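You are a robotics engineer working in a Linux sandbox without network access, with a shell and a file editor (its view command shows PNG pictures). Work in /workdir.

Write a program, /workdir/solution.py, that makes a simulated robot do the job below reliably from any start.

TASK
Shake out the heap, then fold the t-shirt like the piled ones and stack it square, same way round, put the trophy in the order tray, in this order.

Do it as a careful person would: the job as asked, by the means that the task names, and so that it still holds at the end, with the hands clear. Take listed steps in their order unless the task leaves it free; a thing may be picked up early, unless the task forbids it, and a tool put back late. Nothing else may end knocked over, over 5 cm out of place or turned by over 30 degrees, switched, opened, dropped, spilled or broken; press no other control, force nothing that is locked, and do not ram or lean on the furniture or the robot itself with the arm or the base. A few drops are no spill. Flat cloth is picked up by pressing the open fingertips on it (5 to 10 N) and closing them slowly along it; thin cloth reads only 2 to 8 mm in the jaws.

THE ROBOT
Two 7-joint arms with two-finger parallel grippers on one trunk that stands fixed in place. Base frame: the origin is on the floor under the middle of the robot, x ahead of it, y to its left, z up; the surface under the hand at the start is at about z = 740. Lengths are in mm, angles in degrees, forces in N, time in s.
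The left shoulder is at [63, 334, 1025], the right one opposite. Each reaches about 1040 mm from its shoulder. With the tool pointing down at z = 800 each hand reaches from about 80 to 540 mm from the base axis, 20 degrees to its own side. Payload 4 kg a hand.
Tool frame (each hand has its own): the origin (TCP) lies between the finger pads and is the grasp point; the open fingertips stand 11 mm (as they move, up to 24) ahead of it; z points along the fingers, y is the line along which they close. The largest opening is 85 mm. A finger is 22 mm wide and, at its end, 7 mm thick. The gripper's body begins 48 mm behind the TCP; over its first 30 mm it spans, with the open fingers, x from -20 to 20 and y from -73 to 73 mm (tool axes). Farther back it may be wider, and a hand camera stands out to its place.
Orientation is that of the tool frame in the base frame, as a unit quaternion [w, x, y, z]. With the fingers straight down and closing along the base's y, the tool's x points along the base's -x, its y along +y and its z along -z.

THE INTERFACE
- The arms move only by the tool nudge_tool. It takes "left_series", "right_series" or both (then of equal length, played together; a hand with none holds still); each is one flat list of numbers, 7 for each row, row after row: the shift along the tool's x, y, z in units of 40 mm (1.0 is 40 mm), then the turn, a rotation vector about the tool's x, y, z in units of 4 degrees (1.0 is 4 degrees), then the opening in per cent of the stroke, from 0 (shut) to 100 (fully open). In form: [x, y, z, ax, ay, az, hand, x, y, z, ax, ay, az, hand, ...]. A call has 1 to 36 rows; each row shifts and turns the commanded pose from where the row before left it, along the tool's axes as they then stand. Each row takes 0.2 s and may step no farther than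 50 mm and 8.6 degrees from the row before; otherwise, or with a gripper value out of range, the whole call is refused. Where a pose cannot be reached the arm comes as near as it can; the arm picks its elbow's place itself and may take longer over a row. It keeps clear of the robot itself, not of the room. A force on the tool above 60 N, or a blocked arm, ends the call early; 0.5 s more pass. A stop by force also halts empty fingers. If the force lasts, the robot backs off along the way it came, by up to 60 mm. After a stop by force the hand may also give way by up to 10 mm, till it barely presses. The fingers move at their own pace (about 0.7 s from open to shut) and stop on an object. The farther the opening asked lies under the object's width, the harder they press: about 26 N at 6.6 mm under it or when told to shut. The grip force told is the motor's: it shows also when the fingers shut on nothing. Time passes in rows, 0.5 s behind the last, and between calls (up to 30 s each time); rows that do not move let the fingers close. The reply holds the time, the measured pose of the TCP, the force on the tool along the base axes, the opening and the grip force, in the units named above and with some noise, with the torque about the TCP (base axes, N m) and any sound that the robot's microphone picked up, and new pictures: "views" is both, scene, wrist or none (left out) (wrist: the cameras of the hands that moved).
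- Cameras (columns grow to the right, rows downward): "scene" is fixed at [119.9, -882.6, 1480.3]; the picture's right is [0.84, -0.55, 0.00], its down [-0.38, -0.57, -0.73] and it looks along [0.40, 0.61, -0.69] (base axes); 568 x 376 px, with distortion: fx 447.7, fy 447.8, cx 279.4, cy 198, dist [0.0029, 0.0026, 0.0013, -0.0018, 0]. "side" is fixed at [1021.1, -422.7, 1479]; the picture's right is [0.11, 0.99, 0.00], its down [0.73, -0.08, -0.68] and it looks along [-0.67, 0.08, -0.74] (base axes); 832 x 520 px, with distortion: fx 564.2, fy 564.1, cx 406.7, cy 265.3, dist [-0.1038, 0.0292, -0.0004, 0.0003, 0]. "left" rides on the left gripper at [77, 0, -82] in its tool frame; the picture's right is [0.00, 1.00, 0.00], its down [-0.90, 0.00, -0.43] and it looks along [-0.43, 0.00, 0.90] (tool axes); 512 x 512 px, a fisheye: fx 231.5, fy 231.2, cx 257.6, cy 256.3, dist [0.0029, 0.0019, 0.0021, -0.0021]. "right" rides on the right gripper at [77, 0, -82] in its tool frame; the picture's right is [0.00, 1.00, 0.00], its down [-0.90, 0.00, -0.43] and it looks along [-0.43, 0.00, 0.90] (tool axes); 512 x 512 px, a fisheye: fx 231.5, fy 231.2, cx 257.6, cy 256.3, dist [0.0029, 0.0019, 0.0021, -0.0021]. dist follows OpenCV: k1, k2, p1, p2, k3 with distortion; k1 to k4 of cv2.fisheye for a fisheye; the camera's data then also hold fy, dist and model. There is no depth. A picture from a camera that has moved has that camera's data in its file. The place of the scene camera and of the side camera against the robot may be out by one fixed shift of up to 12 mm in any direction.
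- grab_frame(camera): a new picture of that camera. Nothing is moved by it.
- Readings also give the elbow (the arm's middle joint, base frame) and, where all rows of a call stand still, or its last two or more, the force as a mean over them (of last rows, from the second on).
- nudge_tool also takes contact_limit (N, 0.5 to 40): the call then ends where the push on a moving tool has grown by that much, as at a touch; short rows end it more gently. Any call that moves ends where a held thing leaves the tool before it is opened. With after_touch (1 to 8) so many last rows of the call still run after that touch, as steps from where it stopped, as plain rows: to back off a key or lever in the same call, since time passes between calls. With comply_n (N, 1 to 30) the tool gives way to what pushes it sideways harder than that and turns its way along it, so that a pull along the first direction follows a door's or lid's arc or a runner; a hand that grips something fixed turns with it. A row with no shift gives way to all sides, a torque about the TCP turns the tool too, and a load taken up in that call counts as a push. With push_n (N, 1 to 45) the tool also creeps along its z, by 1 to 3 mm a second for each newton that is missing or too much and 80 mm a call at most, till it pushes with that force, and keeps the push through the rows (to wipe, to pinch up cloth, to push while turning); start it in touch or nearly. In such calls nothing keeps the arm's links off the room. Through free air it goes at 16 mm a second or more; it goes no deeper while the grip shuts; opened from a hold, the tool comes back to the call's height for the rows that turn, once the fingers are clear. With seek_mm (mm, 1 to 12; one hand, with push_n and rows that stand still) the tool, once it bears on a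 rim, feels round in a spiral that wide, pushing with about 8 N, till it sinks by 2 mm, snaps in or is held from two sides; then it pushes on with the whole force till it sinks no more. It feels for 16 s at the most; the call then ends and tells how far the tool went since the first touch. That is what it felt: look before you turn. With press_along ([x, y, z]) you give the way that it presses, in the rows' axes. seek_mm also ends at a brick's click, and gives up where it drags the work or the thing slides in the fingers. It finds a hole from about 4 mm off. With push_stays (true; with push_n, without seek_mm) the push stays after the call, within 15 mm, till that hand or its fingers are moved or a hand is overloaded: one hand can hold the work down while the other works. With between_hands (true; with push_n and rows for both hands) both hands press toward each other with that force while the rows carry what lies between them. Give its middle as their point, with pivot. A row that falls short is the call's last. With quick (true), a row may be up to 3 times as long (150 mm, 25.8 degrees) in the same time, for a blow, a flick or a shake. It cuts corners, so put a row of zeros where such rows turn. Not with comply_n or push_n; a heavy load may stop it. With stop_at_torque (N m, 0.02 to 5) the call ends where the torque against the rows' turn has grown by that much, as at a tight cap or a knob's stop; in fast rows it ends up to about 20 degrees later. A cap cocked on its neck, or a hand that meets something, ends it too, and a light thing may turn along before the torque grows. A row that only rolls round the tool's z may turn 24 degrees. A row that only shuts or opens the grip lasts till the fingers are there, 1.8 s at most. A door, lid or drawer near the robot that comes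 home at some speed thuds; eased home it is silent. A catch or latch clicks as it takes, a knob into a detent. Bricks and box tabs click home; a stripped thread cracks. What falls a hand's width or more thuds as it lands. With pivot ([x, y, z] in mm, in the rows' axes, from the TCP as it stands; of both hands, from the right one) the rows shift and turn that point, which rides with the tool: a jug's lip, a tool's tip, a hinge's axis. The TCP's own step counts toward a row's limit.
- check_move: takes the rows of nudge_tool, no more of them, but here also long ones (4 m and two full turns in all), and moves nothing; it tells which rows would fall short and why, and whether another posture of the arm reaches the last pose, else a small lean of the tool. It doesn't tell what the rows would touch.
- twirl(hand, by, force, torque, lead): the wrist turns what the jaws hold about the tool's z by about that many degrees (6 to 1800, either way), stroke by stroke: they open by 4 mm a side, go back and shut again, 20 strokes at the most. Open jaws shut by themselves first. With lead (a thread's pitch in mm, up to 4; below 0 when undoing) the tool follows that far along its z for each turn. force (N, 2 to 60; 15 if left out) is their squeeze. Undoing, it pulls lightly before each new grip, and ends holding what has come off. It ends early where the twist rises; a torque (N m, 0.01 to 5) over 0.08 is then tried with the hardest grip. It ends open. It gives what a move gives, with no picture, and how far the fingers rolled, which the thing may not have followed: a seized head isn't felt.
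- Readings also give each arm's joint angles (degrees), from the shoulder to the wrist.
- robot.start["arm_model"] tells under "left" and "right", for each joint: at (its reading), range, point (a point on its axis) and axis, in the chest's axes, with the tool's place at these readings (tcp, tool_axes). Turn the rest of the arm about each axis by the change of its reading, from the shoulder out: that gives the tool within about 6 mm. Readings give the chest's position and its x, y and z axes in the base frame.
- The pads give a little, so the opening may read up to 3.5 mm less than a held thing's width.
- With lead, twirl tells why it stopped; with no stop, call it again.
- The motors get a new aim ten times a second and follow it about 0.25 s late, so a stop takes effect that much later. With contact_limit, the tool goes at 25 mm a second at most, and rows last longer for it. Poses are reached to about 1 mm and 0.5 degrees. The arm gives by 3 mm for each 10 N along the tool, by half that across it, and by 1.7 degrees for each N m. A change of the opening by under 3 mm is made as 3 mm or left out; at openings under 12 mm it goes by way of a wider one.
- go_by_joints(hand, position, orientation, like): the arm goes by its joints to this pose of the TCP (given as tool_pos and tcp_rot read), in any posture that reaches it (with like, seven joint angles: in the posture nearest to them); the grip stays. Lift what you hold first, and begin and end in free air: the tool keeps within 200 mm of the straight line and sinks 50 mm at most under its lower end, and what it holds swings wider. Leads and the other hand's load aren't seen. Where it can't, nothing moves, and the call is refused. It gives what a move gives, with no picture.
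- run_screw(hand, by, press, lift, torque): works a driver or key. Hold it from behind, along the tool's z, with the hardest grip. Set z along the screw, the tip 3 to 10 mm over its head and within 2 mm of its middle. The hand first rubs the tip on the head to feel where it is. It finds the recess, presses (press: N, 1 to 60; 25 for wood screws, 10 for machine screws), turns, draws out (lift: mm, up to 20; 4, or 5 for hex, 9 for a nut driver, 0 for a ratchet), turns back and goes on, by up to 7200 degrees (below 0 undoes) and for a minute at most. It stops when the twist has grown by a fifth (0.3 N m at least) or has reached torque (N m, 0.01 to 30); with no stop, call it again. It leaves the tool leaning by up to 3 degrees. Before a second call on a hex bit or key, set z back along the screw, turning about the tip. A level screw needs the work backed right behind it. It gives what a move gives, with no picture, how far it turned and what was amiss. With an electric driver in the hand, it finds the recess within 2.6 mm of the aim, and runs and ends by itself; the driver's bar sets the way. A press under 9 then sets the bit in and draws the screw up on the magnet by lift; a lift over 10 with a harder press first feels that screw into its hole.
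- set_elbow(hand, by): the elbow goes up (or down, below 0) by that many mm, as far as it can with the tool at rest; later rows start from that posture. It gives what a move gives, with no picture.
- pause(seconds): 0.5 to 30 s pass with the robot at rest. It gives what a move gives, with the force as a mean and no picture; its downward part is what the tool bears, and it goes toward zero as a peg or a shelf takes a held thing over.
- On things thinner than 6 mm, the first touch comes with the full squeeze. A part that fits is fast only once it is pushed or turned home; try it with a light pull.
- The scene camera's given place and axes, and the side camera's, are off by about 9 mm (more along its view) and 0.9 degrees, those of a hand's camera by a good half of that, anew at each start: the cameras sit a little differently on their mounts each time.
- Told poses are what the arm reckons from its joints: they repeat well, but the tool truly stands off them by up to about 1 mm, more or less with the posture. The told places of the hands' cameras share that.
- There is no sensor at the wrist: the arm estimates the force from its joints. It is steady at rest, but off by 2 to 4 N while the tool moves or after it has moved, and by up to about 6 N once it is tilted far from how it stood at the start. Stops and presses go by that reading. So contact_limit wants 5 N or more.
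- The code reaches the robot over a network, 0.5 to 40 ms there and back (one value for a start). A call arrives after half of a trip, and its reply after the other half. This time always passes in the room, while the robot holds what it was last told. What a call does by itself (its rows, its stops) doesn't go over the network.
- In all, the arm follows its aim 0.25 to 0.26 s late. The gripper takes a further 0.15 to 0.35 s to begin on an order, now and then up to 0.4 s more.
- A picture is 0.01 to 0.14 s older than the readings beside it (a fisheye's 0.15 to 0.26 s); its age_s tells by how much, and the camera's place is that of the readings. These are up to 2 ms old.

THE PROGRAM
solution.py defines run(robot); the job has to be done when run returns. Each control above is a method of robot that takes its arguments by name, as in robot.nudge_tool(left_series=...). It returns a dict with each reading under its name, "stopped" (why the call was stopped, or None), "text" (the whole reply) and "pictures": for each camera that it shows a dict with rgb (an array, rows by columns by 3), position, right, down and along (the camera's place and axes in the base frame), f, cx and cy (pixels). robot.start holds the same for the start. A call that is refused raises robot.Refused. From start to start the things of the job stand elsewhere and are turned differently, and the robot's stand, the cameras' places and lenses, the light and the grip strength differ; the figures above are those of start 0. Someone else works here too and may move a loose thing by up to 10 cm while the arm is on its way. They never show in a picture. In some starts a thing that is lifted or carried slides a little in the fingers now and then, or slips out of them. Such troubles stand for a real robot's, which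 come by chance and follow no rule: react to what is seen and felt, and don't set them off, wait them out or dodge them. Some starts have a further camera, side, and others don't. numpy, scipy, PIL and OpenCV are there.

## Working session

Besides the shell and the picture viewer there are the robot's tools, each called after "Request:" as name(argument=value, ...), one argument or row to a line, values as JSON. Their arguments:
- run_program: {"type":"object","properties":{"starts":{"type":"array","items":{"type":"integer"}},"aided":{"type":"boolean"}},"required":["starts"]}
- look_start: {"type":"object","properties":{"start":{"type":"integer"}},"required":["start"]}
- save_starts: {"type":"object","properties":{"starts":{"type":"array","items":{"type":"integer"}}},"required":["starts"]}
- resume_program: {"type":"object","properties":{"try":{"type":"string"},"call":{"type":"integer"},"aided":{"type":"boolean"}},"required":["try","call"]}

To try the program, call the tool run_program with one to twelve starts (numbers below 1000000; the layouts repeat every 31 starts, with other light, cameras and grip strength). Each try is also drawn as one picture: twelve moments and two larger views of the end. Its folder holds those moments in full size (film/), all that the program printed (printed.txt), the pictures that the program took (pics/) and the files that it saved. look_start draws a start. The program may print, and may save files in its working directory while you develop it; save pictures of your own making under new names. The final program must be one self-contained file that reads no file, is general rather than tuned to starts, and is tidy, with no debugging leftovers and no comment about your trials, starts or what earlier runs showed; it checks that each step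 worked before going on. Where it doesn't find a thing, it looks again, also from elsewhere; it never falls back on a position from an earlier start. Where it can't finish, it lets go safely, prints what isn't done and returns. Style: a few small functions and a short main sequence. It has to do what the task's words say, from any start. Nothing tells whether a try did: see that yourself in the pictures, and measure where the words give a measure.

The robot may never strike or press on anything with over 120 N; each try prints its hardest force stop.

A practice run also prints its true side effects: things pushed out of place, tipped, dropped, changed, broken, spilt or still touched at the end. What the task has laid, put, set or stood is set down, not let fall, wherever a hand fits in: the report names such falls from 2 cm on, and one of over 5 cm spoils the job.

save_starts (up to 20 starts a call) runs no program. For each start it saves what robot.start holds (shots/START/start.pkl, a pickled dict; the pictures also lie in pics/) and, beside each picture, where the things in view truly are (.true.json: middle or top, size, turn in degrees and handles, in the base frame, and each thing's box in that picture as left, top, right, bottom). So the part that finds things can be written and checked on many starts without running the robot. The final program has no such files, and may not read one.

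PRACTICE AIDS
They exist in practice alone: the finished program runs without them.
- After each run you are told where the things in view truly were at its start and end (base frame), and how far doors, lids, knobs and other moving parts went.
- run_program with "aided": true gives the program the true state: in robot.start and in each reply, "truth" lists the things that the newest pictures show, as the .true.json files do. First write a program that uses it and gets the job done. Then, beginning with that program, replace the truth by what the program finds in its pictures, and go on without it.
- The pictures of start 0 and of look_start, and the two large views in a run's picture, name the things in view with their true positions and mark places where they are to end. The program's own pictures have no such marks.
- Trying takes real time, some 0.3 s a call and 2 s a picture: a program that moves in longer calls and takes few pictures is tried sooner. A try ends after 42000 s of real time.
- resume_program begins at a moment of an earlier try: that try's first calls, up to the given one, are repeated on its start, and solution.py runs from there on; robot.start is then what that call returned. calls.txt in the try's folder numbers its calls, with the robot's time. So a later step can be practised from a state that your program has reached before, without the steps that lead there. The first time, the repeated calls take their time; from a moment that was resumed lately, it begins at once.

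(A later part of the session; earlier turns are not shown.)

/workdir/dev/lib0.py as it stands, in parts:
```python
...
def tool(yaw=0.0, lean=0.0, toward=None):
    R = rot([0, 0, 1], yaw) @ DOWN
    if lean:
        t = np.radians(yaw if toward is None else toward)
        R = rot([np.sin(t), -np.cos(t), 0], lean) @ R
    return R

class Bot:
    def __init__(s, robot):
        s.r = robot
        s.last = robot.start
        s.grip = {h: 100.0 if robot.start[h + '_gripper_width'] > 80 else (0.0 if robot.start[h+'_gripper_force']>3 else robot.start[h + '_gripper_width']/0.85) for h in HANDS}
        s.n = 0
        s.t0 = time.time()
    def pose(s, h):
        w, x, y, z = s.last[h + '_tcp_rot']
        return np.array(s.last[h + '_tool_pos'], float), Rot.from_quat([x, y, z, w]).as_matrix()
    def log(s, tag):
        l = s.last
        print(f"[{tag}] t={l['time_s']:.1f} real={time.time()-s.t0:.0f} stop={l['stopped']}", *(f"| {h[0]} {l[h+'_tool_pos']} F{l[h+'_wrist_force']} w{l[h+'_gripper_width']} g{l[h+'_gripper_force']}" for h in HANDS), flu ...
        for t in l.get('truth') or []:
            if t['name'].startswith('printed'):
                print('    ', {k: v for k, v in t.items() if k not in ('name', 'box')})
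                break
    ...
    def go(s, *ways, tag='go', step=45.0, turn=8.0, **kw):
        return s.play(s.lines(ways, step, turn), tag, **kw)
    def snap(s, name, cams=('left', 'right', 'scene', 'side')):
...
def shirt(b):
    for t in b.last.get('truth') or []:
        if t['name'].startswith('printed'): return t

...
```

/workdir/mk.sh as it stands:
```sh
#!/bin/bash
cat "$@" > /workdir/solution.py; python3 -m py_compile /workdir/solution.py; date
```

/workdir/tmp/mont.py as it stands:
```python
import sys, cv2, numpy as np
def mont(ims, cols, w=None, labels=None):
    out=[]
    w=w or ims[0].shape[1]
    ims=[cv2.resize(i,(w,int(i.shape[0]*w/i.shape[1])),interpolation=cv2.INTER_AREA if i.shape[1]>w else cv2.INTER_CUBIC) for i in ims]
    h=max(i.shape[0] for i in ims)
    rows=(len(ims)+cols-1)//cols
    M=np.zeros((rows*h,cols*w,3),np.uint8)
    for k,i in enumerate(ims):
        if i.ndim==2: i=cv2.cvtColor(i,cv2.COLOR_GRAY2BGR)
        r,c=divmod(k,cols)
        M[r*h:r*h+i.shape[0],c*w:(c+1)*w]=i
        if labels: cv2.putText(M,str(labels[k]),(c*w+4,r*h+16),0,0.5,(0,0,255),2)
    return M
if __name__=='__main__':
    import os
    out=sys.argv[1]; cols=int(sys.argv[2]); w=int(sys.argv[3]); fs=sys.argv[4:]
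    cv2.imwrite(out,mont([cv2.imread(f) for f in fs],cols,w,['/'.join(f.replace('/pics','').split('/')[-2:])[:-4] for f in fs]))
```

```bash
cd /workdir; cat >> dev/lib0.py <<'E'

VAR = {119.9: 0, 113.8: 1, 1013.1: 2, 167.3: 3, 100.1: 4, -220.5: 5, 882.8: 6, 1046.4: 7, 983.2: 8, 1027.6: 9}
def variant(robot):
    return VAR.get(round(float(robot.start['pictures']['scene']['position'][0]), 1))

def pinch(b, spots, opening=40, push=7, z0=769, tag='pinch', n=4, zup=850):
    b.go({h: ([*s[0], zup], s[1], opening) for h, s in spots.items()}, {h: ([*s[0], z0 + 25],) for h, s in spots.items()}, {**{h: ([*s[0], z0],) for h, s in spots.items()}, 'n': 2}, tag=tag + ' down')
    rows = {h + '_series': [v for k in range(3) for v in [0, 0, 0, 0, 0, 0, opening]] + [v for k in range(1, n + 1) for v in [0.004 * (-1) ** k, 0, 0, 0, 0, 0, opening * (1 - k / n)]] + [0, 0, 0, 0, 0, 0, 0] * 2 for h in spots}
    b.last = b.r.nudge_tool(**rows, push_n=push)
    for h in spots: b.grip[h] = 0.0
    b.log(tag + ' shut')

def pair(c, z, w, ang=0, RL=None, RR=None, g=None, **kw):
    d = np.array([-np.sin(np.radians(ang)), np.cos(np.radians(ang))]) * w / 2
    return {'left': ([*(np.array(c) + d), z], RL, g), 'right': ([*(np.array(c) - d), z], RR, g), **kw}

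def shake(b, c, z, w, amp=50, n=2):
    ways = []
    for k in range(n):
        ways += [pair(c, z + amp, w, step=140), pair(c, z + amp, w), pair(c, z - amp * .5, w, step=140), pair(c, z - amp * .5, w)]
    b.go(*ways, pair(c, z, w), tag='shake', quick=True)

def lookaway(b, name):
    b.go({'left': ([480, 60, 1050], tool(0, 10), 100), 'right': ([480, -380, 1050], tool(20, 10), 100)}, tag='look')
    b.snap(name)
E
cat > dev/e3.py <<'E'
def run(robot):
    b = Bot(robot); v = variant(robot); print('variant', v)
    b.go({'left': ([420, -30, 950], tool(-25)), 'right': ([560, -330, 950], tool(60))}, tag='look')
    pinch(b, {'left': ([447, -108], tool(-25)), 'right': ([576, -266], tool(55))})
    y = -200
    b.go({'left': ([447, -108, 880],), 'right': ([576, -266, 880],)}, pair([520, y], 1100, 380, 0, tool(-10), tool(30)), tag='lift', step=35)
    shake(b, [520, y], 1100, 380)
    b.snap('a', ('left', 'scene', 'side'))
    if v == 0:
        b.go(pair([370, y], 1060, 380), pair([370, y], 1025, 380), pair([500, y], 960, 380), pair([660, y], 885, 380), pair([650, y], 860, 380), pair([600, y], 810, 380), pair([545, y], 775, 380), tag='lay', step=35)
        b.snap('b', ('scene', 'side'))
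        b.go(pair([545, y], 775, 380, g=50), pair([545, y], 860, 380), tag='open')
        lookaway(b, 'c')
        return
    b.go(pair([700, y], 1060, 380), pair([700, y], 1025, 380), pair([600, y], 900, 380), pair([500, y], 820, 380), pair([420, y], 780, 380), tag='lay', step=35)
    b.go(pair([420, y], 780, 380, g=50), pair([420, y], 860, 380), tag='open')
    lookaway(b, 'c')
    t = shirt(b)
    if v == 1:
        h = sorted(t['own_corners'][:2], key=lambda p: -p[1])
        pinch(b, {'left': ([h[0][0] - 20, h[0][1] - 20], tool(0)), 'right': ([h[1][0] - 20, h[1][1] + 20], tool(30))})
        w = abs(h[0][1] - h[1][1]) - 45
        b.go(pair([600, y], 950, w), pair([600, y], 1200, w, 0, tool(0, 30), tool(30, 30, 0)), tag='lift', step=35)
        shake(b, [600, y], 1200, w)
        b.snap('d')
        b.go(pair([720, y], 1170, w), pair([600, y], 950, w), pair([320, y], 790, w, 0, tool(0), tool(30)), tag='lay', step=35)
        b.go(pair([320, y], 790, w, g=50), pair([320, y], 860, w), tag='open')
        lookaway(b, 'e')
    else:
        n = t['neck']
        pinch(b, {'right': ([n[0] - 5, n[1]], tool(90))}, push=3, z0=778, opening=35)
        b.snap('d', ('right',))
        b.go({'right': ([n[0] - 50, n[1], 850],)}, {'right': ([n[0] - 170, n[1], 850],)}, tag='pull', step=35)
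        b.snap('e')
        b.go({'right': ([n[0] - 260, n[1], 780],)}, {'right': (None, None, 50)}, {'right': ([n[0] - 260, n[1], 860],)}, tag='pull', step=35)
        lookaway(b, 'f')
E
./mk.sh dev/lib0.py dev/e3.py
```

```text
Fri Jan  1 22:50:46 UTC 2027
```

Request:
run_program(
  starts=[0,31,62],
  aided=true,
)

```text
start 0: the program ran to its end; ended at 28 s after 17 calls; force stops 0; side effects: none; picture: runs/006_start0/film.png
truly, at the start (base frame, mm): printed yellow t-shirt middle [513.0, -181.0, 772.0], its own corners (two of the hem, then the upper outer ends) [[434.0, -185.0, 741.0], [506.0, -176.0, 741.0], [562.0, -279.0, 741.0], [458.0, -104.0, 741.0]], the middle of its top edge [597.0, -203.0, 745.0], 21% lying open; trophy middle [333.0, -581.0, 785.0], turned -84.0 degrees; order tray top [598.0, -602.0, 744.0], turned -64.0 degrees; folded yellow t-shirt middle [479.0, 208.0, 777.0], turned -61.0 degrees; folded yellow t-shirt middle [491.0, 202.0, 756.0], turned -64.0 degrees; shirt board middle [486.0, 208.0, 743.0], turned -62.0 degrees; order tray middle [598.0, -602.0, 755.0], turned -64.0 degrees
truly, at the end (base frame, mm): printed yellow t-shirt middle [568.0, -181.0, 751.0], its own corners (two of the hem, then the upper outer ends) [[452.0, -21.0, 742.0], [440.0, -333.0, 742.0], [556.0, -406.0, 750.0], [566.0, 7.0, 741.0]], the middle of its top edge [643.0, -184.0, 742.0], 49% lying open; trophy middle [333.0, -581.0, 785.0], turned -84.0 degrees; order tray top [598.0, -602.0, 744.0], turned -64.0 degrees; folded yellow t-shirt middle [479.0, 208.0, 777.0], turned -61.0 degrees; folded yellow t-shirt middle [491.0, 202.0, 756.0], turned -64.0 degrees; shirt board middle [486.0, 208.0, 743.0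], turned -62.0 degrees; order tray middle [598.0, -602.0, 755.0], turned -64.0 degrees
own_corners': [[516.0, -32.0, 806.0], [518.0, -325.0, 796.0], [522.0, -400.0, 1066.0], [513.0, 3.0, 1046.0]], 'lies_open': 0.14, 'neck': [535.0, -178.0, 947.0]}
[lay] t=24.3 real=405 stop=None | l [545.9, -10.2, 777.2] F[1.1, -0.5, 1.0] w3.9 g18.5 | r [544.2, -390.3, 775.3] F[1.8, -0.5, 0.0] w3.6 g18.0
     {'centre': [567.0, -181.0, 751.0], 'corners': [[452.0, -21.0, 742.0], [439.0, -333.0, 742.0], [569.0, -396.0, 748.0], [638.0, -29.0, 745.0]], 'top_z': 780.0, 'own_corners': [[452.0, -21.0, 742.0], [439.0, -333.0, 742.0], [547.0, -402.0, 752.0], [558.0, 7.0, 741.0]], 'lies_open': 0.48, 'neck': [643.0, -184.0, 742.0]}
[snap b] t=24.3 real=408 stop=None | l [545.9, -10.2, 777.2] F[1.1, -0.5, 1.0] w3.9 g18.5 | r [544.2, -390.3, 775.3] F[1.8, -0.5, 0.0] w3.6 g18.0
     {'centre': [567.0, -181.0, 751.0], 'corners': [[452.0, -21.0, 742.0], [439.0, -333.0, 742.0], [569.0, -396.0, 748.0], [638.0, -29.0, 745.0]], 'top_z': 780.0, 'own_corners': [[452.0, -21.0, 742.0], [439.0, -333.0, 742.0], [547.0, -402.0, 752.0], [558.0, 7.0, 741.0]], 'lies_open': 0.48, 'neck': [643.0, -184.0, 742.0]}
[open] t=25.5 real=424 stop=None | l [543.8, -10.5, 858.4] F[-0.5, -0.4, -0.4] w43.2 g0.0 | r [545.4, -390.1, 860.0] F[0.8, 2.0, 0.0] w42.3 g0.0
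     {'centre': [568.0, -181.0, 751.0], 'corners': [[452.0, -21.0, 742.0], [440.0, -333.0, 742.0], [567.0, -402.0, 749.0], [633.0, -21.0, 747.0]], 'top_z': 780.0, 'own_corners': [[452.0, -21.0, 742.0], [440.0, -333.0, 742.0], [556.0, -406.0, 750.0], [566.0, 7.0, 741.0]], 'lies_open': 0.49, 'neck': [643.0, -184.0, 742.0]}
[look] t=27.8 real=427 stop=None | l [480.9, 59.2, 1049.2] F[0.9, 0.7, 0.2] w85.2 g0.0 | r [481.5, -380.4, 1049.8] F[0.7, 1.2, -0.6] w84.9 g0.0
     {'centre': [568.0, -181.0, 751.0], 'corners': [[452.0, -21.0, 742.0], [440.0, -333.0, 742.0], [567.0, -402.0, 749.0], [633.0, -21.0, 747.0]], 'top_z': 780.0, 'own_corners': [[452.0, -21.0, 742.0], [440.0, -333.0, 742.0], [556.0, -406.0, 750.0], [566.0, 7.0, 741.0]], 'lies_open': 0.49, 'neck': [643.0, -184.0, 742.0]}
[snap c] t=27.8 real=430 stop=None | l [480.9, 59.2, 1049.2] F[0.9, 0.7, 0.2] w85.2 g0.0 | r [481.5, -380.4, 1049.8] F[0.7, 1.2, -0.6] w84.9 g0.0
     {'centre': [568.0, -181.0, 751.0], 'corners': [[452.0, -21.0, 742.0], [440.0, -333.0, 742.0], [567.0, -402.0, 749.0], [633.0, -21.0, 747.0]], 'top_z': 780.0, 'own_corners': [[452.0, -21.0, 742.0], [440.0, -333.0, 742.0], [556.0, -406.0, 750.0], [566.0, 7.0, 741.0]], 'lies_open': 0.49, 'neck': [643.0, -184.0, 742.0]}

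start 31: the program ran to its end; ended at 44 s after 30 calls; force stops 0; side effects: none; picture: runs/006_start31/film.png
truly, at the start (base frame, mm): printed yellow t-shirt middle [513.0, -181.0, 772.0], its own corners (two of the hem, then the upper outer ends) [[434.0, -185.0, 741.0], [506.0, -176.0, 741.0], [562.0, -279.0, 741.0], [458.0, -104.0, 741.0]], the middle of its top edge [597.0, -203.0, 745.0], 21% lying open; trophy middle [333.0, -581.0, 785.0], turned -84.0 degrees; order tray top [598.0, -602.0, 744.0], turned -64.0 degrees; order tray middle [598.0, -602.0, 755.0], turned -64.0 degrees; folded yellow t-shirt middle [479.0, 208.0, 777.0], turned -61.0 degrees; folded yellow t-shirt middle [491.0, 202.0, 756.0], turned -64.0 degrees; shirt board middle [486.0, 208.0, 743.0], turned -62.0 degrees
truly, at the end (base frame, mm): printed yellow t-shirt middle [588.0, -349.0, 766.0], its own corners (two of the hem, then the upper outer ends) [[594.0, -210.0, 745.0], [612.0, -475.0, 742.0], [516.0, -459.0, 741.0], [640.0, -165.0, 741.0]], the middle of its top edge [603.0, -398.0, 747.0], 23% lying open; trophy middle [333.0, -581.0, 785.0], turned -84.0 degrees; order tray top [598.0, -602.0, 744.0], turned -64.0 degrees; folded yellow t-shirt middle [479.0, 208.0, 777.0], turned -61.0 degrees; folded yellow t-shirt middle [491.0, 202.0, 756.0], turned -64.0 degrees; shirt board middle [486.0, 208.0, 743.0], turned -62.0 degrees; order tray middle [598.0, -602.0, 755.0], turned -64.0 degrees
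 -475.0, 742.0], [516.0, -459.0, 741.0], [640.0, -165.0, 741.0]], 'lies_open': 0.23, 'neck': [603.0, -398.0, 747.0]}
[snap d] t=35.6 real=335 stop=None | l [598.4, -88.2, 1228.9] F[-2.2, -0.4, 0.4] w0.0 g24.9 | r [600.0, -310.4, 1249.1] F[-0.1, 1.2, -1.6] w0.0 g27.3
     {'centre': [588.0, -349.0, 766.0], 'corners': [[607.0, -159.0, 742.0], [481.0, -457.0, 743.0], [614.0, -477.0, 752.0], [655.0, -159.0, 757.0]], 'top_z': 828.0, 'own_corners': [[594.0, -210.0, 745.0], [612.0, -475.0, 742.0], [516.0, -459.0, 741.0], [640.0, -165.0, 741.0]], 'lies_open': 0.23, 'neck': [603.0, -398.0, 747.0]}
[lay] t=37.2 real=337 stop=None | l [613.8, -87.9, 1219.3] F[-1.8, 0.4, 0.9] w0.0 g24.9 | r [624.3, -310.0, 1233.8] F[-0.3, 1.1, -0.8] w0.0 g27.4
     {'centre': [588.0, -349.0, 766.0], 'corners': [[607.0, -159.0, 742.0], [481.0, -457.0, 743.0], [614.0, -477.0, 752.0], [655.0, -159.0, 757.0]], 'top_z': 828.0, 'own_corners': [[594.0, -210.0, 745.0], [612.0, -475.0, 742.0], [516.0, -459.0, 741.0], [640.0, -165.0, 741.0]], 'lies_open': 0.23, 'neck': [603.0, -398.0, 747.0]}
[open] t=41.0 real=341 stop=None | l [392.7, -88.3, 897.4] F[-1.0, -0.6, 0.3] w32.3 g0.1 | r [402.4, -310.5, 910.9] F[-0.1, 0.4, -1.4] w31.7 g0.1
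     {'centre': [588.0, -349.0, 766.0], 'corners': [[607.0, -159.0, 742.0], [481.0, -457.0, 743.0], [614.0, -477.0, 752.0], [655.0, -159.0, 757.0]], 'top_z': 828.0, 'own_corners': [[594.0, -210.0, 745.0], [612.0, -475.0, 742.0], [516.0, -459.0, 741.0], [640.0, -165.0, 741.0]], 'lies_open': 0.23, 'neck': [603.0, -398.0, 747.0]}
[look] t=43.7 real=343 stop=None | l [480.1, 60.0, 1049.1] F[-0.3, -0.8, 0.3] w85.1 g0.0 | r [479.9, -379.0, 1050.2] F[-0.3, 0.9, -1.4] w85.1 g0.0
     {'centre': [588.0, -349.0, 766.0], 'corners': [[607.0, -159.0, 742.0], [481.0, -457.0, 743.0], [614.0, -477.0, 752.0], [655.0, -159.0, 757.0]], 'top_z': 828.0, 'own_corners': [[594.0, -210.0, 745.0], [612.0, -475.0, 742.0], [516.0, -459.0, 741.0], [640.0, -165.0, 741.0]], 'lies_open': 0.23, 'neck': [603.0, -398.0, 747.0]}
[snap e] t=43.7 real=346 stop=None | l [480.1, 60.0, 1049.1] F[-0.3, -0.8, 0.3] w85.1 g0.0 | r [479.9, -379.0, 1050.2] F[-0.3, 0.9, -1.4] w85.1 g0.0
     {'centre': [588.0, -349.0, 766.0], 'corners': [[607.0, -159.0, 742.0], [481.0, -457.0, 743.0], [614.0, -477.0, 752.0], [655.0, -159.0, 757.0]], 'top_z': 828.0, 'own_corners': [[594.0, -210.0, 745.0], [612.0, -475.0, 742.0], [516.0, -459.0, 741.0], [640.0, -165.0, 741.0]], 'lies_open': 0.23, 'neck': [603.0, -398.0, 747.0]}

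start 62: the program ran to its end; ended at 39 s after 29 calls; force stops 0; side effects: none; picture: runs/006_start62/film.png
truly, at the start (base frame, mm): printed yellow t-shirt middle [513.0, -181.0, 772.0], its own corners (two of the hem, then the upper outer ends) [[434.0, -185.0, 741.0], [506.0, -176.0, 741.0], [562.0, -279.0, 741.0], [458.0, -104.0, 741.0]], the middle of its top edge [597.0, -203.0, 745.0], 21% lying open; trophy middle [333.0, -581.0, 785.0], turned -84.0 degrees; order tray top [598.0, -602.0, 744.0], turned -64.0 degrees; folded yellow t-shirt middle [479.0, 208.0, 777.0], turned -61.0 degrees; folded yellow t-shirt middle [491.0, 202.0, 756.0], turned -64.0 degrees; order tray middle [598.0, -602.0, 755.0], turned -64.0 degrees; shirt board middle [486.0, 208.0, 743.0], turned -62.0 degrees
truly, at the end (base frame, mm): printed yellow t-shirt middle [464.0, -362.0, 757.0], its own corners (two of the hem, then the upper outer ends) [[540.0, -208.0, 749.0], [498.0, -475.0, 742.0], [425.0, -444.0, 747.0], [624.0, -271.0, 748.0]], the middle of its top edge [469.0, -447.0, 760.0], 32% lying open; trophy middle [333.0, -581.0, 785.0], turned -84.0 degrees; order tray top [598.0, -602.0, 744.0], turned -64.0 degrees; folded yellow t-shirt middle [479.0, 208.0, 777.0], turned -61.0 degrees; folded yellow t-shirt middle [491.0, 202.0, 756.0], turned -64.0 degrees; shirt board middle [486.0, 208.0, 743.0], turned -62.0 degrees; order tray middle [598.0, -602.0, 755.0], turned -64.0 degrees
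-446.0, 742.0], [511.0, -442.0, 741.0], [675.0, -182.0, 748.0]], 'lies_open': 0.25, 'neck': [596.0, -395.0, 742.0]}
[pull] t=33.8 real=513 stop=None | l [480.9, 59.2, 1050.4] F[-0.4, 0.8, -0.6] w85.3 g0.1 | r [425.0, -394.7, 849.3] F[-0.1, -0.8, -0.3] w3.1 g35.3
     {'centre': [524.0, -346.0, 767.0], 'corners': [[573.0, -186.0, 749.0], [397.0, -419.0, 749.0], [567.0, -466.0, 751.0], [691.0, -217.0, 748.0]], 'top_z': 841.0, 'own_corners': [[573.0, -186.0, 749.0], [560.0, -458.0, 745.0], [456.0, -443.0, 741.0], [674.0, -222.0, 748.0]], 'lies_open': 0.31, 'neck': [543.0, -425.0, 752.0]}
[snap e] t=33.8 real=518 stop=None | l [480.9, 59.2, 1050.4] F[-0.4, 0.8, -0.6] w85.3 g0.1 | r [425.0, -394.7, 849.3] F[-0.1, -0.8, -0.3] w3.1 g35.3
     {'centre': [524.0, -346.0, 767.0], 'corners': [[573.0, -186.0, 749.0], [397.0, -419.0, 749.0], [567.0, -466.0, 751.0], [691.0, -217.0, 748.0]], 'top_z': 841.0, 'own_corners': [[573.0, -186.0, 749.0], [560.0, -458.0, 745.0], [456.0, -443.0, 741.0], [674.0, -222.0, 748.0]], 'lies_open': 0.31, 'neck': [543.0, -425.0, 752.0]}
[pull] t=36.7 real=544 stop=None | l [480.8, 59.2, 1050.5] F[-0.3, 1.1, -0.6] w85.3 g0.1 | r [335.1, -396.1, 860.1] F[-0.3, -0.9, -0.4] w42.4 g0.0
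     {'centre': [464.0, -362.0, 757.0], 'corners': [[540.0, -208.0, 749.0], [331.0, -418.0, 765.0], [504.0, -486.0, 744.0], [637.0, -265.0, 745.0]], 'top_z': 792.0, 'own_corners': [[540.0, -208.0, 749.0], [498.0, -475.0, 742.0], [425.0, -444.0, 747.0], [624.0, -271.0, 748.0]], 'lies_open': 0.32, 'neck': [469.0, -447.0, 760.0]}
[look] t=39.0 real=546 stop=None | l [479.5, 59.8, 1050.9] F[-1.2, 1.1, -0.3] w85.3 g0.1 | r [480.6, -379.3, 1049.9] F[-0.2, -0.6, 0.7] w85.3 g0.0
     {'centre': [464.0, -362.0, 757.0], 'corners': [[540.0, -208.0, 749.0], [331.0, -418.0, 765.0], [504.0, -486.0, 744.0], [637.0, -265.0, 745.0]], 'top_z': 792.0, 'own_corners': [[540.0, -208.0, 749.0], [498.0, -475.0, 742.0], [425.0, -444.0, 747.0], [624.0, -271.0, 748.0]], 'lies_open': 0.32, 'neck': [469.0, -447.0, 760.0]}
[snap f] t=39.0 real=550 stop=None | l [479.5, 59.8, 1050.9] F[-1.2, 1.1, -0.3] w85.3 g0.1 | r [480.6, -379.3, 1049.9] F[-0.2, -0.6, 0.7] w85.3 g0.0
     {'centre': [464.0, -362.0, 757.0], 'corners': [[540.0, -208.0, 749.0], [331.0, -418.0, 765.0], [504.0, -486.0, 744.0], [637.0, -265.0, 745.0]], 'top_z': 792.0, 'own_corners': [[540.0, -208.0, 749.0], [498.0, -475.0, 742.0], [425.0, -444.0, 747.0], [624.0, -271.0, 748.0]], 'lies_open': 0.32, 'neck': [469.0, -447.0, 760.0]}
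```

```bash
cd /workdir; ls -l --time-style=full-iso runs; for r in runs/00[5-9]*; do echo $r; grep '^\[' $r/printed.txt; done
```

```text
total 20
drwxr-xr-x 4 agent agent 4096 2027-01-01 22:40:10.222768355 +0000 003_start0
drwxr-xr-x 4 agent agent 4096 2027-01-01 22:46:48.610787400 +0000 004_start0
drwxr-xr-x 4 agent agent 4096 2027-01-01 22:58:32.322821042 +0000 006_start0
drwxr-xr-x 4 agent agent 4096 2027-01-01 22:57:09.726817094 +0000 006_start31
drwxr-xr-x 4 agent agent 4096 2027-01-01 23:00:34.054826862 +0000 006_start62
runs/006_start0
[look] t=2.3 real=2 stop=None | l [419.6, -29.7, 949.9] F[-0.4, -1.1, 0.7] w85.2 g0.2 | r [559.3, -329.5, 949.4] F[-1.9, -0.8, 1.4] w85.2 g0.1
[pinch down] t=4.2 real=13 stop=None | l [446.8, -108.9, 769.5] F[-1.1, 0.1, 1.4] w34.5 g0.2 | r [576.0, -266.0, 769.3] F[-0.5, 1.0, 1.4] w33.9 g0.4
[pinch shut] t=12.5 real=197 stop=None | l [447.2, -110.0, 768.8] F[-0.3, -0.9, 6.2] w4.5 g18.5 | r [577.0, -265.2, 768.5] F[-1.1, 2.4, 7.1] w8.4 g3.0
[lift] t=15.6 real=257 stop=None | l [520.5, -7.8, 1096.5] F[-0.2, -1.3, 0.8] w3.9 g18.4 | r [519.6, -390.7, 1098.2] F[0.2, 2.6, 0.3] w3.6 g18.5
[shake] t=19.0 real=314 stop=None | l [519.8, -10.7, 1099.6] F[-0.3, -1.4, -0.5] w3.9 g17.8 | r [520.5, -389.1, 1099.9] F[-0.1, 0.7, -0.1] w3.6 g18.8
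[snap a] t=19.0 real=319 stop=None | l [519.8, -10.7, 1099.6] F[-0.3, -1.4, -0.5] w3.9 g17.8 | r [520.5, -389.1, 1099.9] F[-0.1, 0.7, -0.1] w3.6 g18.8
[lay] t=24.3 real=405 stop=None | l [545.9, -10.2, 777.2] F[1.1, -0.5, 1.0] w3.9 g18.5 | r [544.2, -390.3, 775.3] F[1.8, -0.5, 0.0] w3.6 g18.0
[snap b] t=24.3 real=408 stop=None | l [545.9, -10.2, 777.2] F[1.1, -0.5, 1.0] w3.9 g18.5 | r [544.2, -390.3, 775.3] F[1.8, -0.5, 0.0] w3.6 g18.0
[open] t=25.5 real=424 stop=None | l [543.8, -10.5, 858.4] F[-0.5, -0.4, -0.4] w43.2 g0.0 | r [545.4, -390.1, 860.0] F[0.8, 2.0, 0.0] w42.3 g0.0
[look] t=27.8 real=427 stop=None | l [480.9, 59.2, 1049.2] F[0.9, 0.7, 0.2] w85.2 g0.0 | r [481.5, -380.4, 1049.8] F[0.7, 1.2, -0.6] w84.9 g0.0
[snap c] t=27.8 real=430 stop=None | l [480.9, 59.2, 1049.2] F[0.9, 0.7, 0.2] w85.2 g0.0 | r [481.5, -380.4, 1049.8] F[0.7, 1.2, -0.6] w84.9 g0.0
runs/006_start31
[look] t=2.9 real=2 stop=None | l [420.1, -30.4, 949.3] F[0.1, -1.2, 0.5] w85.1 g0.1 | r [559.8, -330.2, 949.8] F[-0.7, -0.1, -1.0] w85.1 g0.1
[pinch down] t=5.5 real=29 stop=None | l [447.4, -107.8, 769.7] F[-0.3, -0.8, 2.2] w33.7 g0.0 | r [576.3, -266.4, 768.9] F[-0.7, 1.0, 1.2] w34.0 g0.1
[pinch shut] t=9.8 real=117 stop=None | l [447.3, -110.3, 768.9] F[-1.3, -1.8, 7.1] w3.3 g26.3 | r [577.2, -265.1, 769.0] F[-1.4, 0.7, 7.0] w3.3 g34.1
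[lift] t=12.8 real=175 stop=None | l [521.1, -7.6, 1095.9] F[-0.4, -1.1, -0.6] w3.3 g25.8 | r [518.7, -390.8, 1096.1] F[0.4, 1.3, -1.2] w3.3 g33.7
[shake] t=16.1 real=227 stop=None | l [519.7, -10.1, 1099.4] F[-0.8, -2.5, -0.7] w3.3 g24.9 | r [520.3, -390.0, 1099.8] F[-1.4, 1.0, -1.7] w3.3 g33.6
[snap a] t=16.1 real=231 stop=None | l [519.7, -10.1, 1099.4] F[-0.8, -2.5, -0.7] w3.3 g24.9 | r [520.3, -390.0, 1099.8] F[-1.4, 1.0, -1.7] w3.3 g33.6
[lay] t=17.6 real=259 stop=None | l [595.7, -9.4, 1083.2] F[0.4, -1.1, -0.3] w3.3 g24.8 | r [610.0, -390.2, 1079.9] F[-0.9, 1.1, -2.7] w3.3 g33.9
[open] t=20.9 real=310 stop=None | l [420.0, -10.7, 859.8] F[-0.6, -1.0, 1.4] w42.2 g0.0 | r [420.9, -389.6, 859.9] F[0.3, -0.4, -1.0] w42.2 g0.1
[look] t=23.2 real=312 stop=None | l [479.9, 59.9, 1049.6] F[-0.4, -0.1, 0.5] w85.1 g0.0 | r [480.0, -380.7, 1050.5] F[0.0, 0.2, -0.2] w85.1 g0.1
[snap c] t=23.2 real=316 stop=None | l [479.9, 59.9, 1049.6] F[-0.4, -0.1, 0.5] w85.1 g0.0 | r [480.0, -380.7, 1050.5] F[0.0, 0.2, -0.2] w85.1 g0.1
[pinch down] t=27.1 real=320 stop=None | l [561.7, -191.1, 875.2] F[0.2, -0.3, 0.2] w39.9 g0.0 | r [578.8, -446.6, 871.9] F[-0.9, 0.8, -1.2] w40.3 g0.1
[pinch shut] t=30.2 real=323 stop=None | l [562.9, -191.1, 852.1] F[0.4, -0.4, 1.4] w0.0 g25.0 | r [579.4, -446.6, 850.4] F[-0.5, 0.3, -0.5] w0.0 g26.7
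[lift] t=33.3 real=328 stop=None | l [598.5, -89.3, 1198.6] F[-1.1, -0.1, -1.0] w0.0 g24.7 | r [600.0, -311.4, 1200.6] F[0.8, 1.3, -0.6] w0.0 g27.6
[shake] t=35.6 real=331 stop=None | l [598.4, -88.2, 1228.9] F[-2.2, -0.4, 0.4] w0.0 g24.9 | r [600.0, -310.4, 1249.1] F[-0.1, 1.2, -1.6] w0.0 g27.3
[snap d] t=35.6 real=335 stop=None | l [598.4, -88.2, 1228.9] F[-2.2, -0.4, 0.4] w0.0 g24.9 | r [600.0, -310.4, 1249.1] F[-0.1, 1.2, -1.6] w0.0 g27.3
[lay] t=37.2 real=337 stop=None | l [613.8, -87.9, 1219.3] F[-1.8, 0.4, 0.9] w0.0 g24.9 | r [624.3, -310.0, 1233.8] F[-0.3, 1.1, -0.8] w0.0 g27.4
[open] t=41.0 real=341 stop=None | l [392.7, -88.3, 897.4] F[-1.0, -0.6, 0.3] w32.3 g0.1 | r [402.4, -310.5, 910.9] F[-0.1, 0.4, -1.4] w31.7 g0.1
[look] t=43.7 real=343 stop=None | l [480.1, 60.0, 1049.1] F[-0.3, -0.8, 0.3] w85.1 g0.0 | r [479.9, -379.0, 1050.2] F[-0.3, 0.9, -1.4] w85.1 g0.0
[snap e] t=43.7 real=346 stop=None | l [480.1, 60.0, 1049.1] F[-0.3, -0.8, 0.3] w85.1 g0.0 | r [479.9, -379.0, 1050.2] F[-0.3, 0.9, -1.4] w85.1 g0.0
runs/006_start62
[look] t=2.2 real=2 stop=None | l [419.9, -29.5, 950.1] F[-0.7, 1.7, 0.5] w85.3 g0.0 | r [559.9, -329.5, 949.9] F[-0.1, -1.3, -0.1] w85.3 g0.0
[pinch down] t=4.1 real=13 stop=None | l [448.0, -108.1, 769.3] F[-2.0, 0.6, 2.2] w34.4 g0.3 | r [576.9, -266.8, 769.2] F[-1.1, -1.6, 0.6] w33.6 g0.7
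[pinch shut] t=12.6 real=178 stop=None | l [448.6, -110.1, 768.8] F[-1.2, -0.2, 7.0] w8.0 g4.5 | r [577.2, -266.2, 767.7] F[-2.6, -0.9, 7.0] w3.6 g23.1
[lift] t=15.6 real=235 stop=None | l [518.1, -9.0, 1094.5] F[-0.2, 0.4, -0.5] w4.0 g32.9 | r [520.0, -388.5, 1097.4] F[-0.2, -1.4, 0.2] w3.6 g22.4
[shake] t=19.0 real=327 stop=None | l [520.9, -10.6, 1099.6] F[-0.2, 0.5, -2.3] w4.0 g32.7 | r [520.0, -390.1, 1100.2] F[-0.7, -0.4, -0.9] w3.6 g22.8
[snap a] t=19.0 real=334 stop=None | l [520.9, -10.6, 1099.6] F[-0.2, 0.5, -2.3] w4.0 g32.7 | r [520.0, -390.1, 1100.2] F[-0.7, -0.4, -0.9] w3.6 g22.8
[lay] t=20.4 real=367 stop=None | l [596.3, -10.2, 1083.5] F[-0.4, 1.2, 0.0] w4.0 g32.7 | r [610.5, -390.0, 1079.6] F[-0.8, -1.9, 0.0] w3.6 g22.8
[open] t=23.7 real=413 stop=None | l [419.8, -9.6, 859.8] F[-0.1, 1.0, -1.2] w42.8 g0.2 | r [419.3, -390.0, 859.8] F[-0.6, -2.0, -0.4] w43.3 g0.1
[look] t=25.4 real=415 stop=None | l [480.9, 59.5, 1050.4] F[-0.7, 1.5, -1.2] w85.3 g0.1 | r [482.2, -380.1, 1050.8] F[-0.6, -1.4, 0.4] w85.3 g0.1
[snap c] t=25.4 real=418 stop=None | l [480.9, 59.5, 1050.4] F[-0.7, 1.5, -1.2] w85.3 g0.1 | r [482.2, -380.1, 1050.8] F[-0.6, -1.4, 0.4] w85.3 g0.1
[pinch down] t=28.6 real=435 stop=None | l [480.8, 59.3, 1050.6] F[-0.3, 0.5, -1.0] w85.3 g0.1 | r [590.5, -396.3, 779.7] F[-0.6, -1.6, 5.3] w30.0 g0.1
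[pinch shut] t=31.8 real=482 stop=None | l [480.8, 59.2, 1050.6] F[-0.4, 0.4, -1.0] w85.3 g0.1 | r [590.6, -396.1, 781.1] F[-2.1, -2.0, 2.4] w3.6 g35.1
[snap d] t=31.8 real=484 stop=None | l [480.8, 59.2, 1050.6] F[-0.4, 0.4, -1.0] w85.3 g0.1 | r [590.6, -396.1, 781.1] F[-2.1, -2.0, 2.4] w3.6 g35.1
[pull] t=33.8 real=513 stop=None | l [480.9, 59.2, 1050.4] F[-0.4, 0.8, -0.6] w85.3 g0.1 | r [425.0, -394.7, 849.3] F[-0.1, -0.8, -0.3] w3.1 g35.3
[snap e] t=33.8 real=518 stop=None | l [480.9, 59.2, 1050.4] F[-0.4, 0.8, -0.6] w85.3 g0.1 | r [425.0, -394.7, 849.3] F[-0.1, -0.8, -0.3] w3.1 g35.3
[pull] t=36.7 real=544 stop=None | l [480.8, 59.2, 1050.5] F[-0.3, 1.1, -0.6] w85.3 g0.1 | r [335.1, -396.1, 860.1] F[-0.3, -0.9, -0.4] w42.4 g0.0
[look] t=39.0 real=546 stop=None | l [479.5, 59.8, 1050.9] F[-1.2, 1.1, -0.3] w85.3 g0.1 | r [480.6, -379.3, 1049.9] F[-0.2, -0.6, 0.7] w85.3 g0.0
[snap f] t=39.0 real=550 stop=None | l [479.5, 59.8, 1050.9] F[-1.2, 1.1, -0.3] w85.3 g0.1 | r [480.6, -379.3, 1049.9] F[-0.2, -0.6, 0.7] w85.3 g0.0
```

```bash
cd /workdir; python3 tmp/v.py 006_start0 3 600 a:side b:side c:side c:Tleft:250,850,-500,100,1 c:Tright:250,850,-500,100,1 c:Tside:250,850,-500,100,1
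```

```text
(no output)
```

View /workdir/tmp/a.jpg

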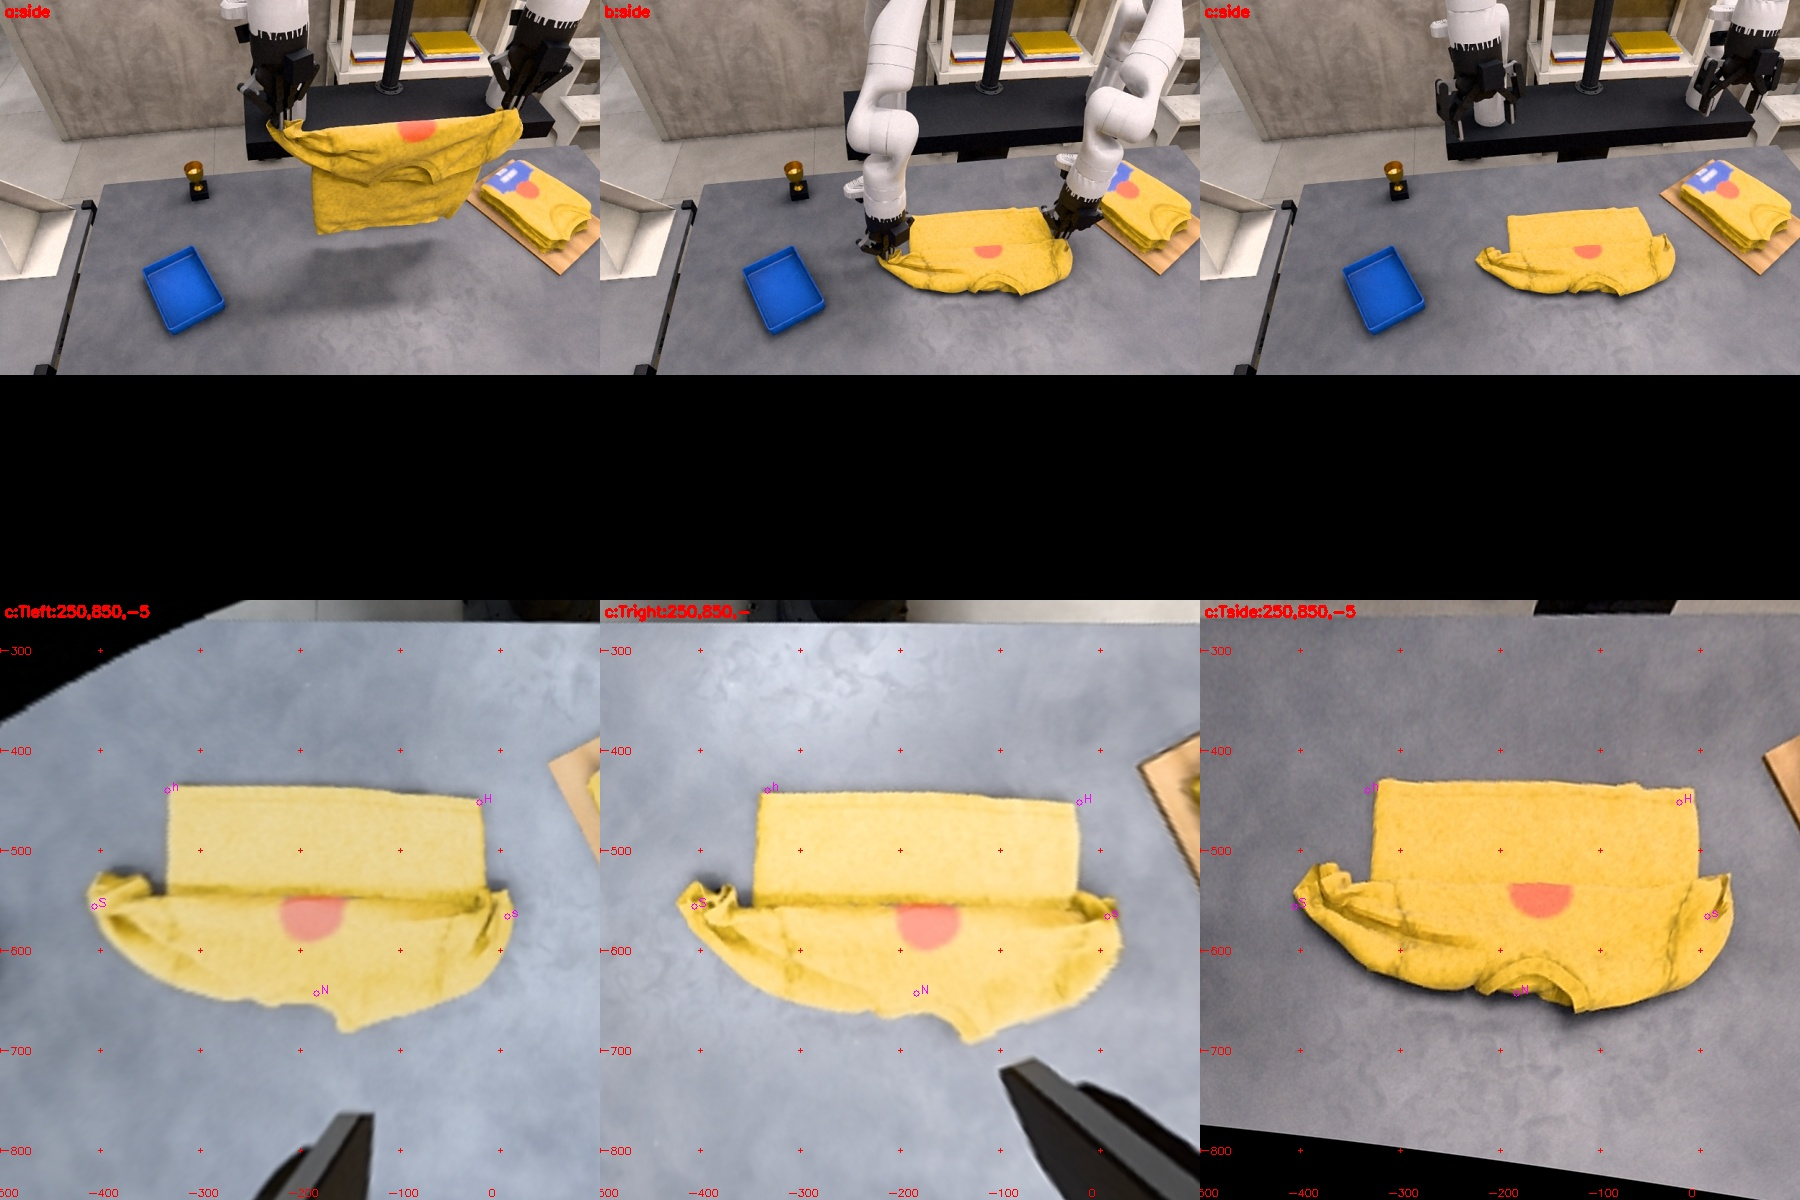

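```bash
cd /workdir; cat > dev/core.py <<'E'
import time, pickle
import cv2
import numpy as np
from scipy.spatial.transform import Rotation

TABLE = 740.0
HANDS = ('left', 'right')
SIDE = {'left': 1.0, 'right': -1.0}
SHOULDER = {h: np.array([60.0, 333.0 * SIDE[h], 1025.0]) for h in HANDS}
UPPER_ARM, FOREARM, WRIST_TO_TIP, TCP_TO_TIP = 421.0, 314.0, 333.0, 23.0


class Trouble(Exception):
    """A step did not work."""


def unit(deg):
    return np.array([np.cos(np.radians(deg)), np.sin(np.radians(deg))])


def bearing(v):
    return np.degrees(np.arctan2(v[1], v[0]))


def wrap(deg):
    return (deg + 180.0) % 360.0 - 180.0


def frame(yaw, lean):
    """Tool axes: turned by yaw about the vertical, then the fingertips leant along lean (degrees)."""
    tilt = Rotation.from_rotvec([lean[1], -lean[0], 0.0], degrees=True)
    return (tilt * Rotation.from_euler('z', yaw, degrees=True)).as_matrix() @ np.diag([-1.0, 1.0, -1.0])


def strain(hand, tip, lean):
    """How far a pose is past the arm's comfortable length or wrist bend (0 or less: in reach)."""
    along = frame(0.0, lean)[:, 2]
    arm = tip - WRIST_TO_TIP * along - SHOULDER[hand]
    far = np.linalg.norm(arm)
    line = arm / far
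    up = np.array([0.0, 0.0, 1.0]) - line[2] * line
    knee = np.arccos(np.clip((FOREARM ** 2 + far ** 2 - UPPER_ARM ** 2) / (2 * FOREARM * far), -1, 1))
    forearm = np.cos(knee) * line - np.sin(knee) * up / np.linalg.norm(up)
    return max(far - 712.0, 4 * (np.degrees(np.arccos(forearm @ along)) - 108.0))


def reachable_lean(hand, tip, lean):
    """The wanted lean, with as much more away from the shoulder as the reach takes."""
    away = unit(bearing(tip - SHOULDER[hand]))
    for more in range(0, 90):
        if strain(hand, tip, lean + more * away) <= 0:
            break
    return lean + more * away


def wrist_yaw(hand, tip, yaw):
    """The yaw in the range that the last joint can turn through at this place."""
    away = bearing(np.asarray(tip[:2]) - SHOULDER[hand][:2])
    return away + (yaw - away) % 360.0


def aim(xy=None, z=None, yaw=None, lean=None, grip=None):
    """A hand's goal [x, y, z, yaw, lean x, lean y, opening]; what is left out stays as it is."""
    nan = np.nan
    return np.array([*((nan, nan) if xy is None else xy[:2]), nan if z is None else TABLE + z,
                     nan if yaw is None else yaw, *((nan, nan) if lean is None else lean),
                     nan if grip is None else grip], float)


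class Arms:
    """Moves the fingertips of both hands through goals."""

    def __init__(self, robot):
        self.robot, self.reply = robot, robot.start
        self.t0 = time.time()
        self.goal = {}
        for hand in HANDS:
            width = self.reply[hand + '_gripper_width']
            self.goal[hand] = self.measured(hand, 0.0 if width < 20 and self.reply[hand + '_gripper_force'] > 1.5 else min(100, width / 0.85))

    def pose(self, hand):
        w, x, y, z = self.reply[hand + '_tcp_rot']
        return np.array(self.reply[hand + '_tool_pos'], float), Rotation.from_quat([x, y, z, w]).as_matrix()

    def tip(self, hand):
        tcp, axes = self.pose(hand)
        return tcp + TCP_TO_TIP * axes[:, 2]

    def measured(self, hand, grip):
        axes, tip = self.pose(hand)[1], self.tip(hand)
        lean = np.degrees(np.arccos(np.clip(-axes[2, 2], -1, 1))) * unit(bearing(axes[:, 2]))
        upright = frame(0.0, lean).T @ axes
        yaw = -np.degrees(np.arctan2(upright[1, 0], upright[0, 0]))
        rough = bearing(tip - SHOULDER[hand]) + 175.0 - SIDE[hand] * self.reply[hand + '_joint angles'][6]
        return np.array([*tip, rough + wrap(yaw - rough), *lean, grip])

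    def rows(self, ways, step, turn):
        """Rows for nudge_tool along straight lines through the ways, and the goals at their end."""
        hands = [h for h in HANDS if any(h in way for way in ways)]
        now = {h: self.goal[h] for h in hands}
        at = {h: self.pose(h) for h in hands}
        rows = {h: [] for h in hands}
        for way in ways:
            new = {h: np.where(np.isnan(way[h]), now[h], way[h]) if h in way else now[h] for h in hands}
            pace = way.get('step', step)
            count = max(way.get('rows', 1), *(int(np.ceil(max(np.linalg.norm((new[h] - now[h])[:3]) / pace,
                                                              np.linalg.norm((new[h] - now[h])[3:6]) / turn) - 1e-6)) for h in hands))
            while True:
                part = {h: self.line(h, at[h], now[h], new[h], count) for h in hands}
                most = np.concatenate([part[h][0] for h in hands])
                scale = 3.0 if pace > 50 else 1.0
                if count > 200 or max(np.linalg.norm(most[:, :3], axis=1).max() / 1.24, np.linalg.norm(most[:, 3:6], axis=1).max() / 2.13) < scale:
                    break
                count += 1
            for h in hands:
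                rows[h] += part[h][0]
                at[h] = part[h][1]
            now = new
        return rows, now

    @staticmethod
    def line(hand, pose, start, end, count):
        rows, (tcp, axes) = [], pose
        for k in range(1, count + 1):
            goal = start + (end - start) * k / count
            next_axes = frame(goal[3], reachable_lean(hand, goal[:3], goal[4:6]))
            next_tcp = goal[:3] - TCP_TO_TIP * next_axes[:, 2]
            turn = Rotation.from_matrix(axes.T @ next_axes).as_rotvec(degrees=True)
            rows.append([*(axes.T @ (next_tcp - tcp) / 40), *(turn / 4), min(100.0, max(0.0, goal[6]))])
            tcp, axes = next_tcp, next_axes
        return rows, (tcp, axes)

    def play(self, rows, **options):
        for i in range(0, len(next(iter(rows.values()))), 36):
            self.reply = self.robot.nudge_tool(**{h + '_series': [float(v) for r in rows[h][i:i + 36] for v in r] for h in rows}, **options)
            if self.reply['stopped']:
                break

    def check(self, *ways, step=45.0, turn=8.0):
        rows, _ = self.rows(ways, step, turn)
        n = len(next(iter(rows.values())))
        if n > 36:
            rows, _ = self.rows(ways, 140, 24)
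        return self.robot.check_move(**{h + '_series': [float(v) for r in rows[h][:36] for v in r] for h in rows})['text']

    def move(self, *ways, step=45.0, turn=8.0, tag='move', **options):
        rows, goals = self.rows(ways, step, turn)
        self.play(rows, **options)
        self.goal.update(goals)
        self.log(tag)
        short = [h for h in goals if np.linalg.norm(self.tip(h) - goals[h][:3]) > 14]
        if short and not options.get('contact_limit') and not options.get('push_n'):
            print('SHORT', short, {h: goals[h].round() for h in goals}, self.reply['text'])
            for h in goals:
                self.goal[h] = self.measured(h, goals[h][6])
            raise Trouble('short')

    def log(self, tag):
        l = self.reply
        print(f"[{tag}] t={l['time_s']:.1f} real={time.time()-self.t0:.0f} {l['stopped'] or ''}", *(f"| {h[0]} {(self.tip(h)-[0,0,TABLE]).round().astype(int).tolist()} F{np.round(l[h+'_wrist_force']).astype(int).tolist()} w{l[h+'_gripper_width']} g{l[h+'_gripper_force']:.0f} J{np.round(l[h+'_joint angles']).astype(int).tolist()}".replace(', ', ',') for h in HANDS), flush=True)

    def snap(self, name, cams=('left', 'right', 'scene', 'side')):
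        pics, truth = {}, {}
        for c in cams:
            try:
                r = self.robot.grab_frame(camera=c)
            except self.robot.Refused:
                continue
            pics[c] = r['pictures'][c]
            for t in r.get('truth') or []:
                truth[t['name'], tuple(t.get('centre', ()))[2:] if 'fold' in t['name'] else 'centre' in t] = t
        self.truth = list(truth.values())
        pickle.dump({'pics': pics, 'truth': self.truth}, open(name + '.pkl', 'wb'))
        t = self.shirt()
        print('[snap', name + ']', {k: v for k, v in t.items() if k not in ('name', 'box')} if t else '', flush=True)
        return pics

    def shirt(self):
        for t in self.truth:
            if t['name'].startswith('printed'):
                return t


def project(cam, points):
    d = np.asarray(points, float) - cam['position']
    x, y, z = d @ cam['right'], d @ cam['down'], d @ cam['along']
    k = cam['dist']
    r = np.hypot(x, y) + 1e-9
    t = np.arctan2(r, z)
    t2 = t * t
    s = np.where(t < 1.25, t * (1 + t2 * (k[0] + t2 * (k[1] + t2 * (k[2] + t2 * k[3])))), 9) / r
    return np.stack([cam['cx'] + cam['f'] * x * s, cam['cy'] + cam['fy'] * y * s], -1)


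VAR = {119.9: 0, 113.8: 1, 1013.1: 2, 167.3: 3, 100.1: 4, -220.5: 5, 882.8: 6, 1046.4: 7, 983.2: 8, 1027.6: 9}
def variant(robot):
    return VAR.get(round(float(robot.start['pictures']['scene']['position'][0]), 1))
E
cat > dev/e4.py <<'E'

def pair(c, z, w, ang=0, yaw=(270, 90), vee=0, lean=(0, 0), grip=None, **kw):
    d = unit(ang + 90)
    return {h: aim(np.array(c) + SIDE[h] * d * w / 2, z, y + ang, np.array(lean) - SIDE[h] * d * vee, grip) for h, y in zip(HANDS, yaw)} | kw

def run(robot):
    a = Arms(robot)
    print(a.goal)
    def tr(tag, *ways):
        try:
            a.move(*ways, tag=tag)
            print('      elbows', a.reply['left_elbow'], a.reply['right_elbow'])
        except Trouble:
            print('   FAILED', tag, a.check(*ways))
    y = -130
    tr('neutral', pair([500, y], 300, 380))
    for ang in (60, 90, 0, -60, -90):
        tr(f'ang{ang}', pair([500, y], 300, 380, ang))
        if abs(ang) == 90:
            tr(' y+', pair([500, y + 150], 300, 380, ang))
            tr(' y-', pair([500, y - 150], 300, 380, ang))
            tr(' low', pair([500, y - 150], 150, 380, ang))
            tr(' low', pair([500, y + 100], 150, 380, ang))
            tr(' 200', pair([500, y + 100], 150, 200, ang))
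            tr(' 200', pair([500, y - 100], 150, 200, ang))
            tr(' 200', pair([500, y], 460, 200, ang))
            tr(' back', pair([500, y], 300, 380, ang))
    tr('neutral', pair([500, y], 300, 380))
    tr('high', pair([700, y], 460, 200))
    tr('near', pair([300, y], 150, 200))
    tr('near130', pair([300, y], 150, 130))
    tr('near130v', pair([300, y], 150, 130, vee=15))
    tr('near100v', pair([300, y], 150, 100, vee=15))
    tr('far130v', pair([720, y], 150, 130, vee=20))
    tr('pile', pair([420, 340], 300, 130, vee=15))
    tr('pile', pair([620, 300], 150, 130, -25, vee=15))
    tr('pile', pair([620, 300], 150, 130, 25, vee=15))
    tr('pile', pair([620, 300], 480, 130, 0, vee=15))
E
./mk.sh dev/core.py dev/e4.py
```

```text
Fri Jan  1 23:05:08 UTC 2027
```

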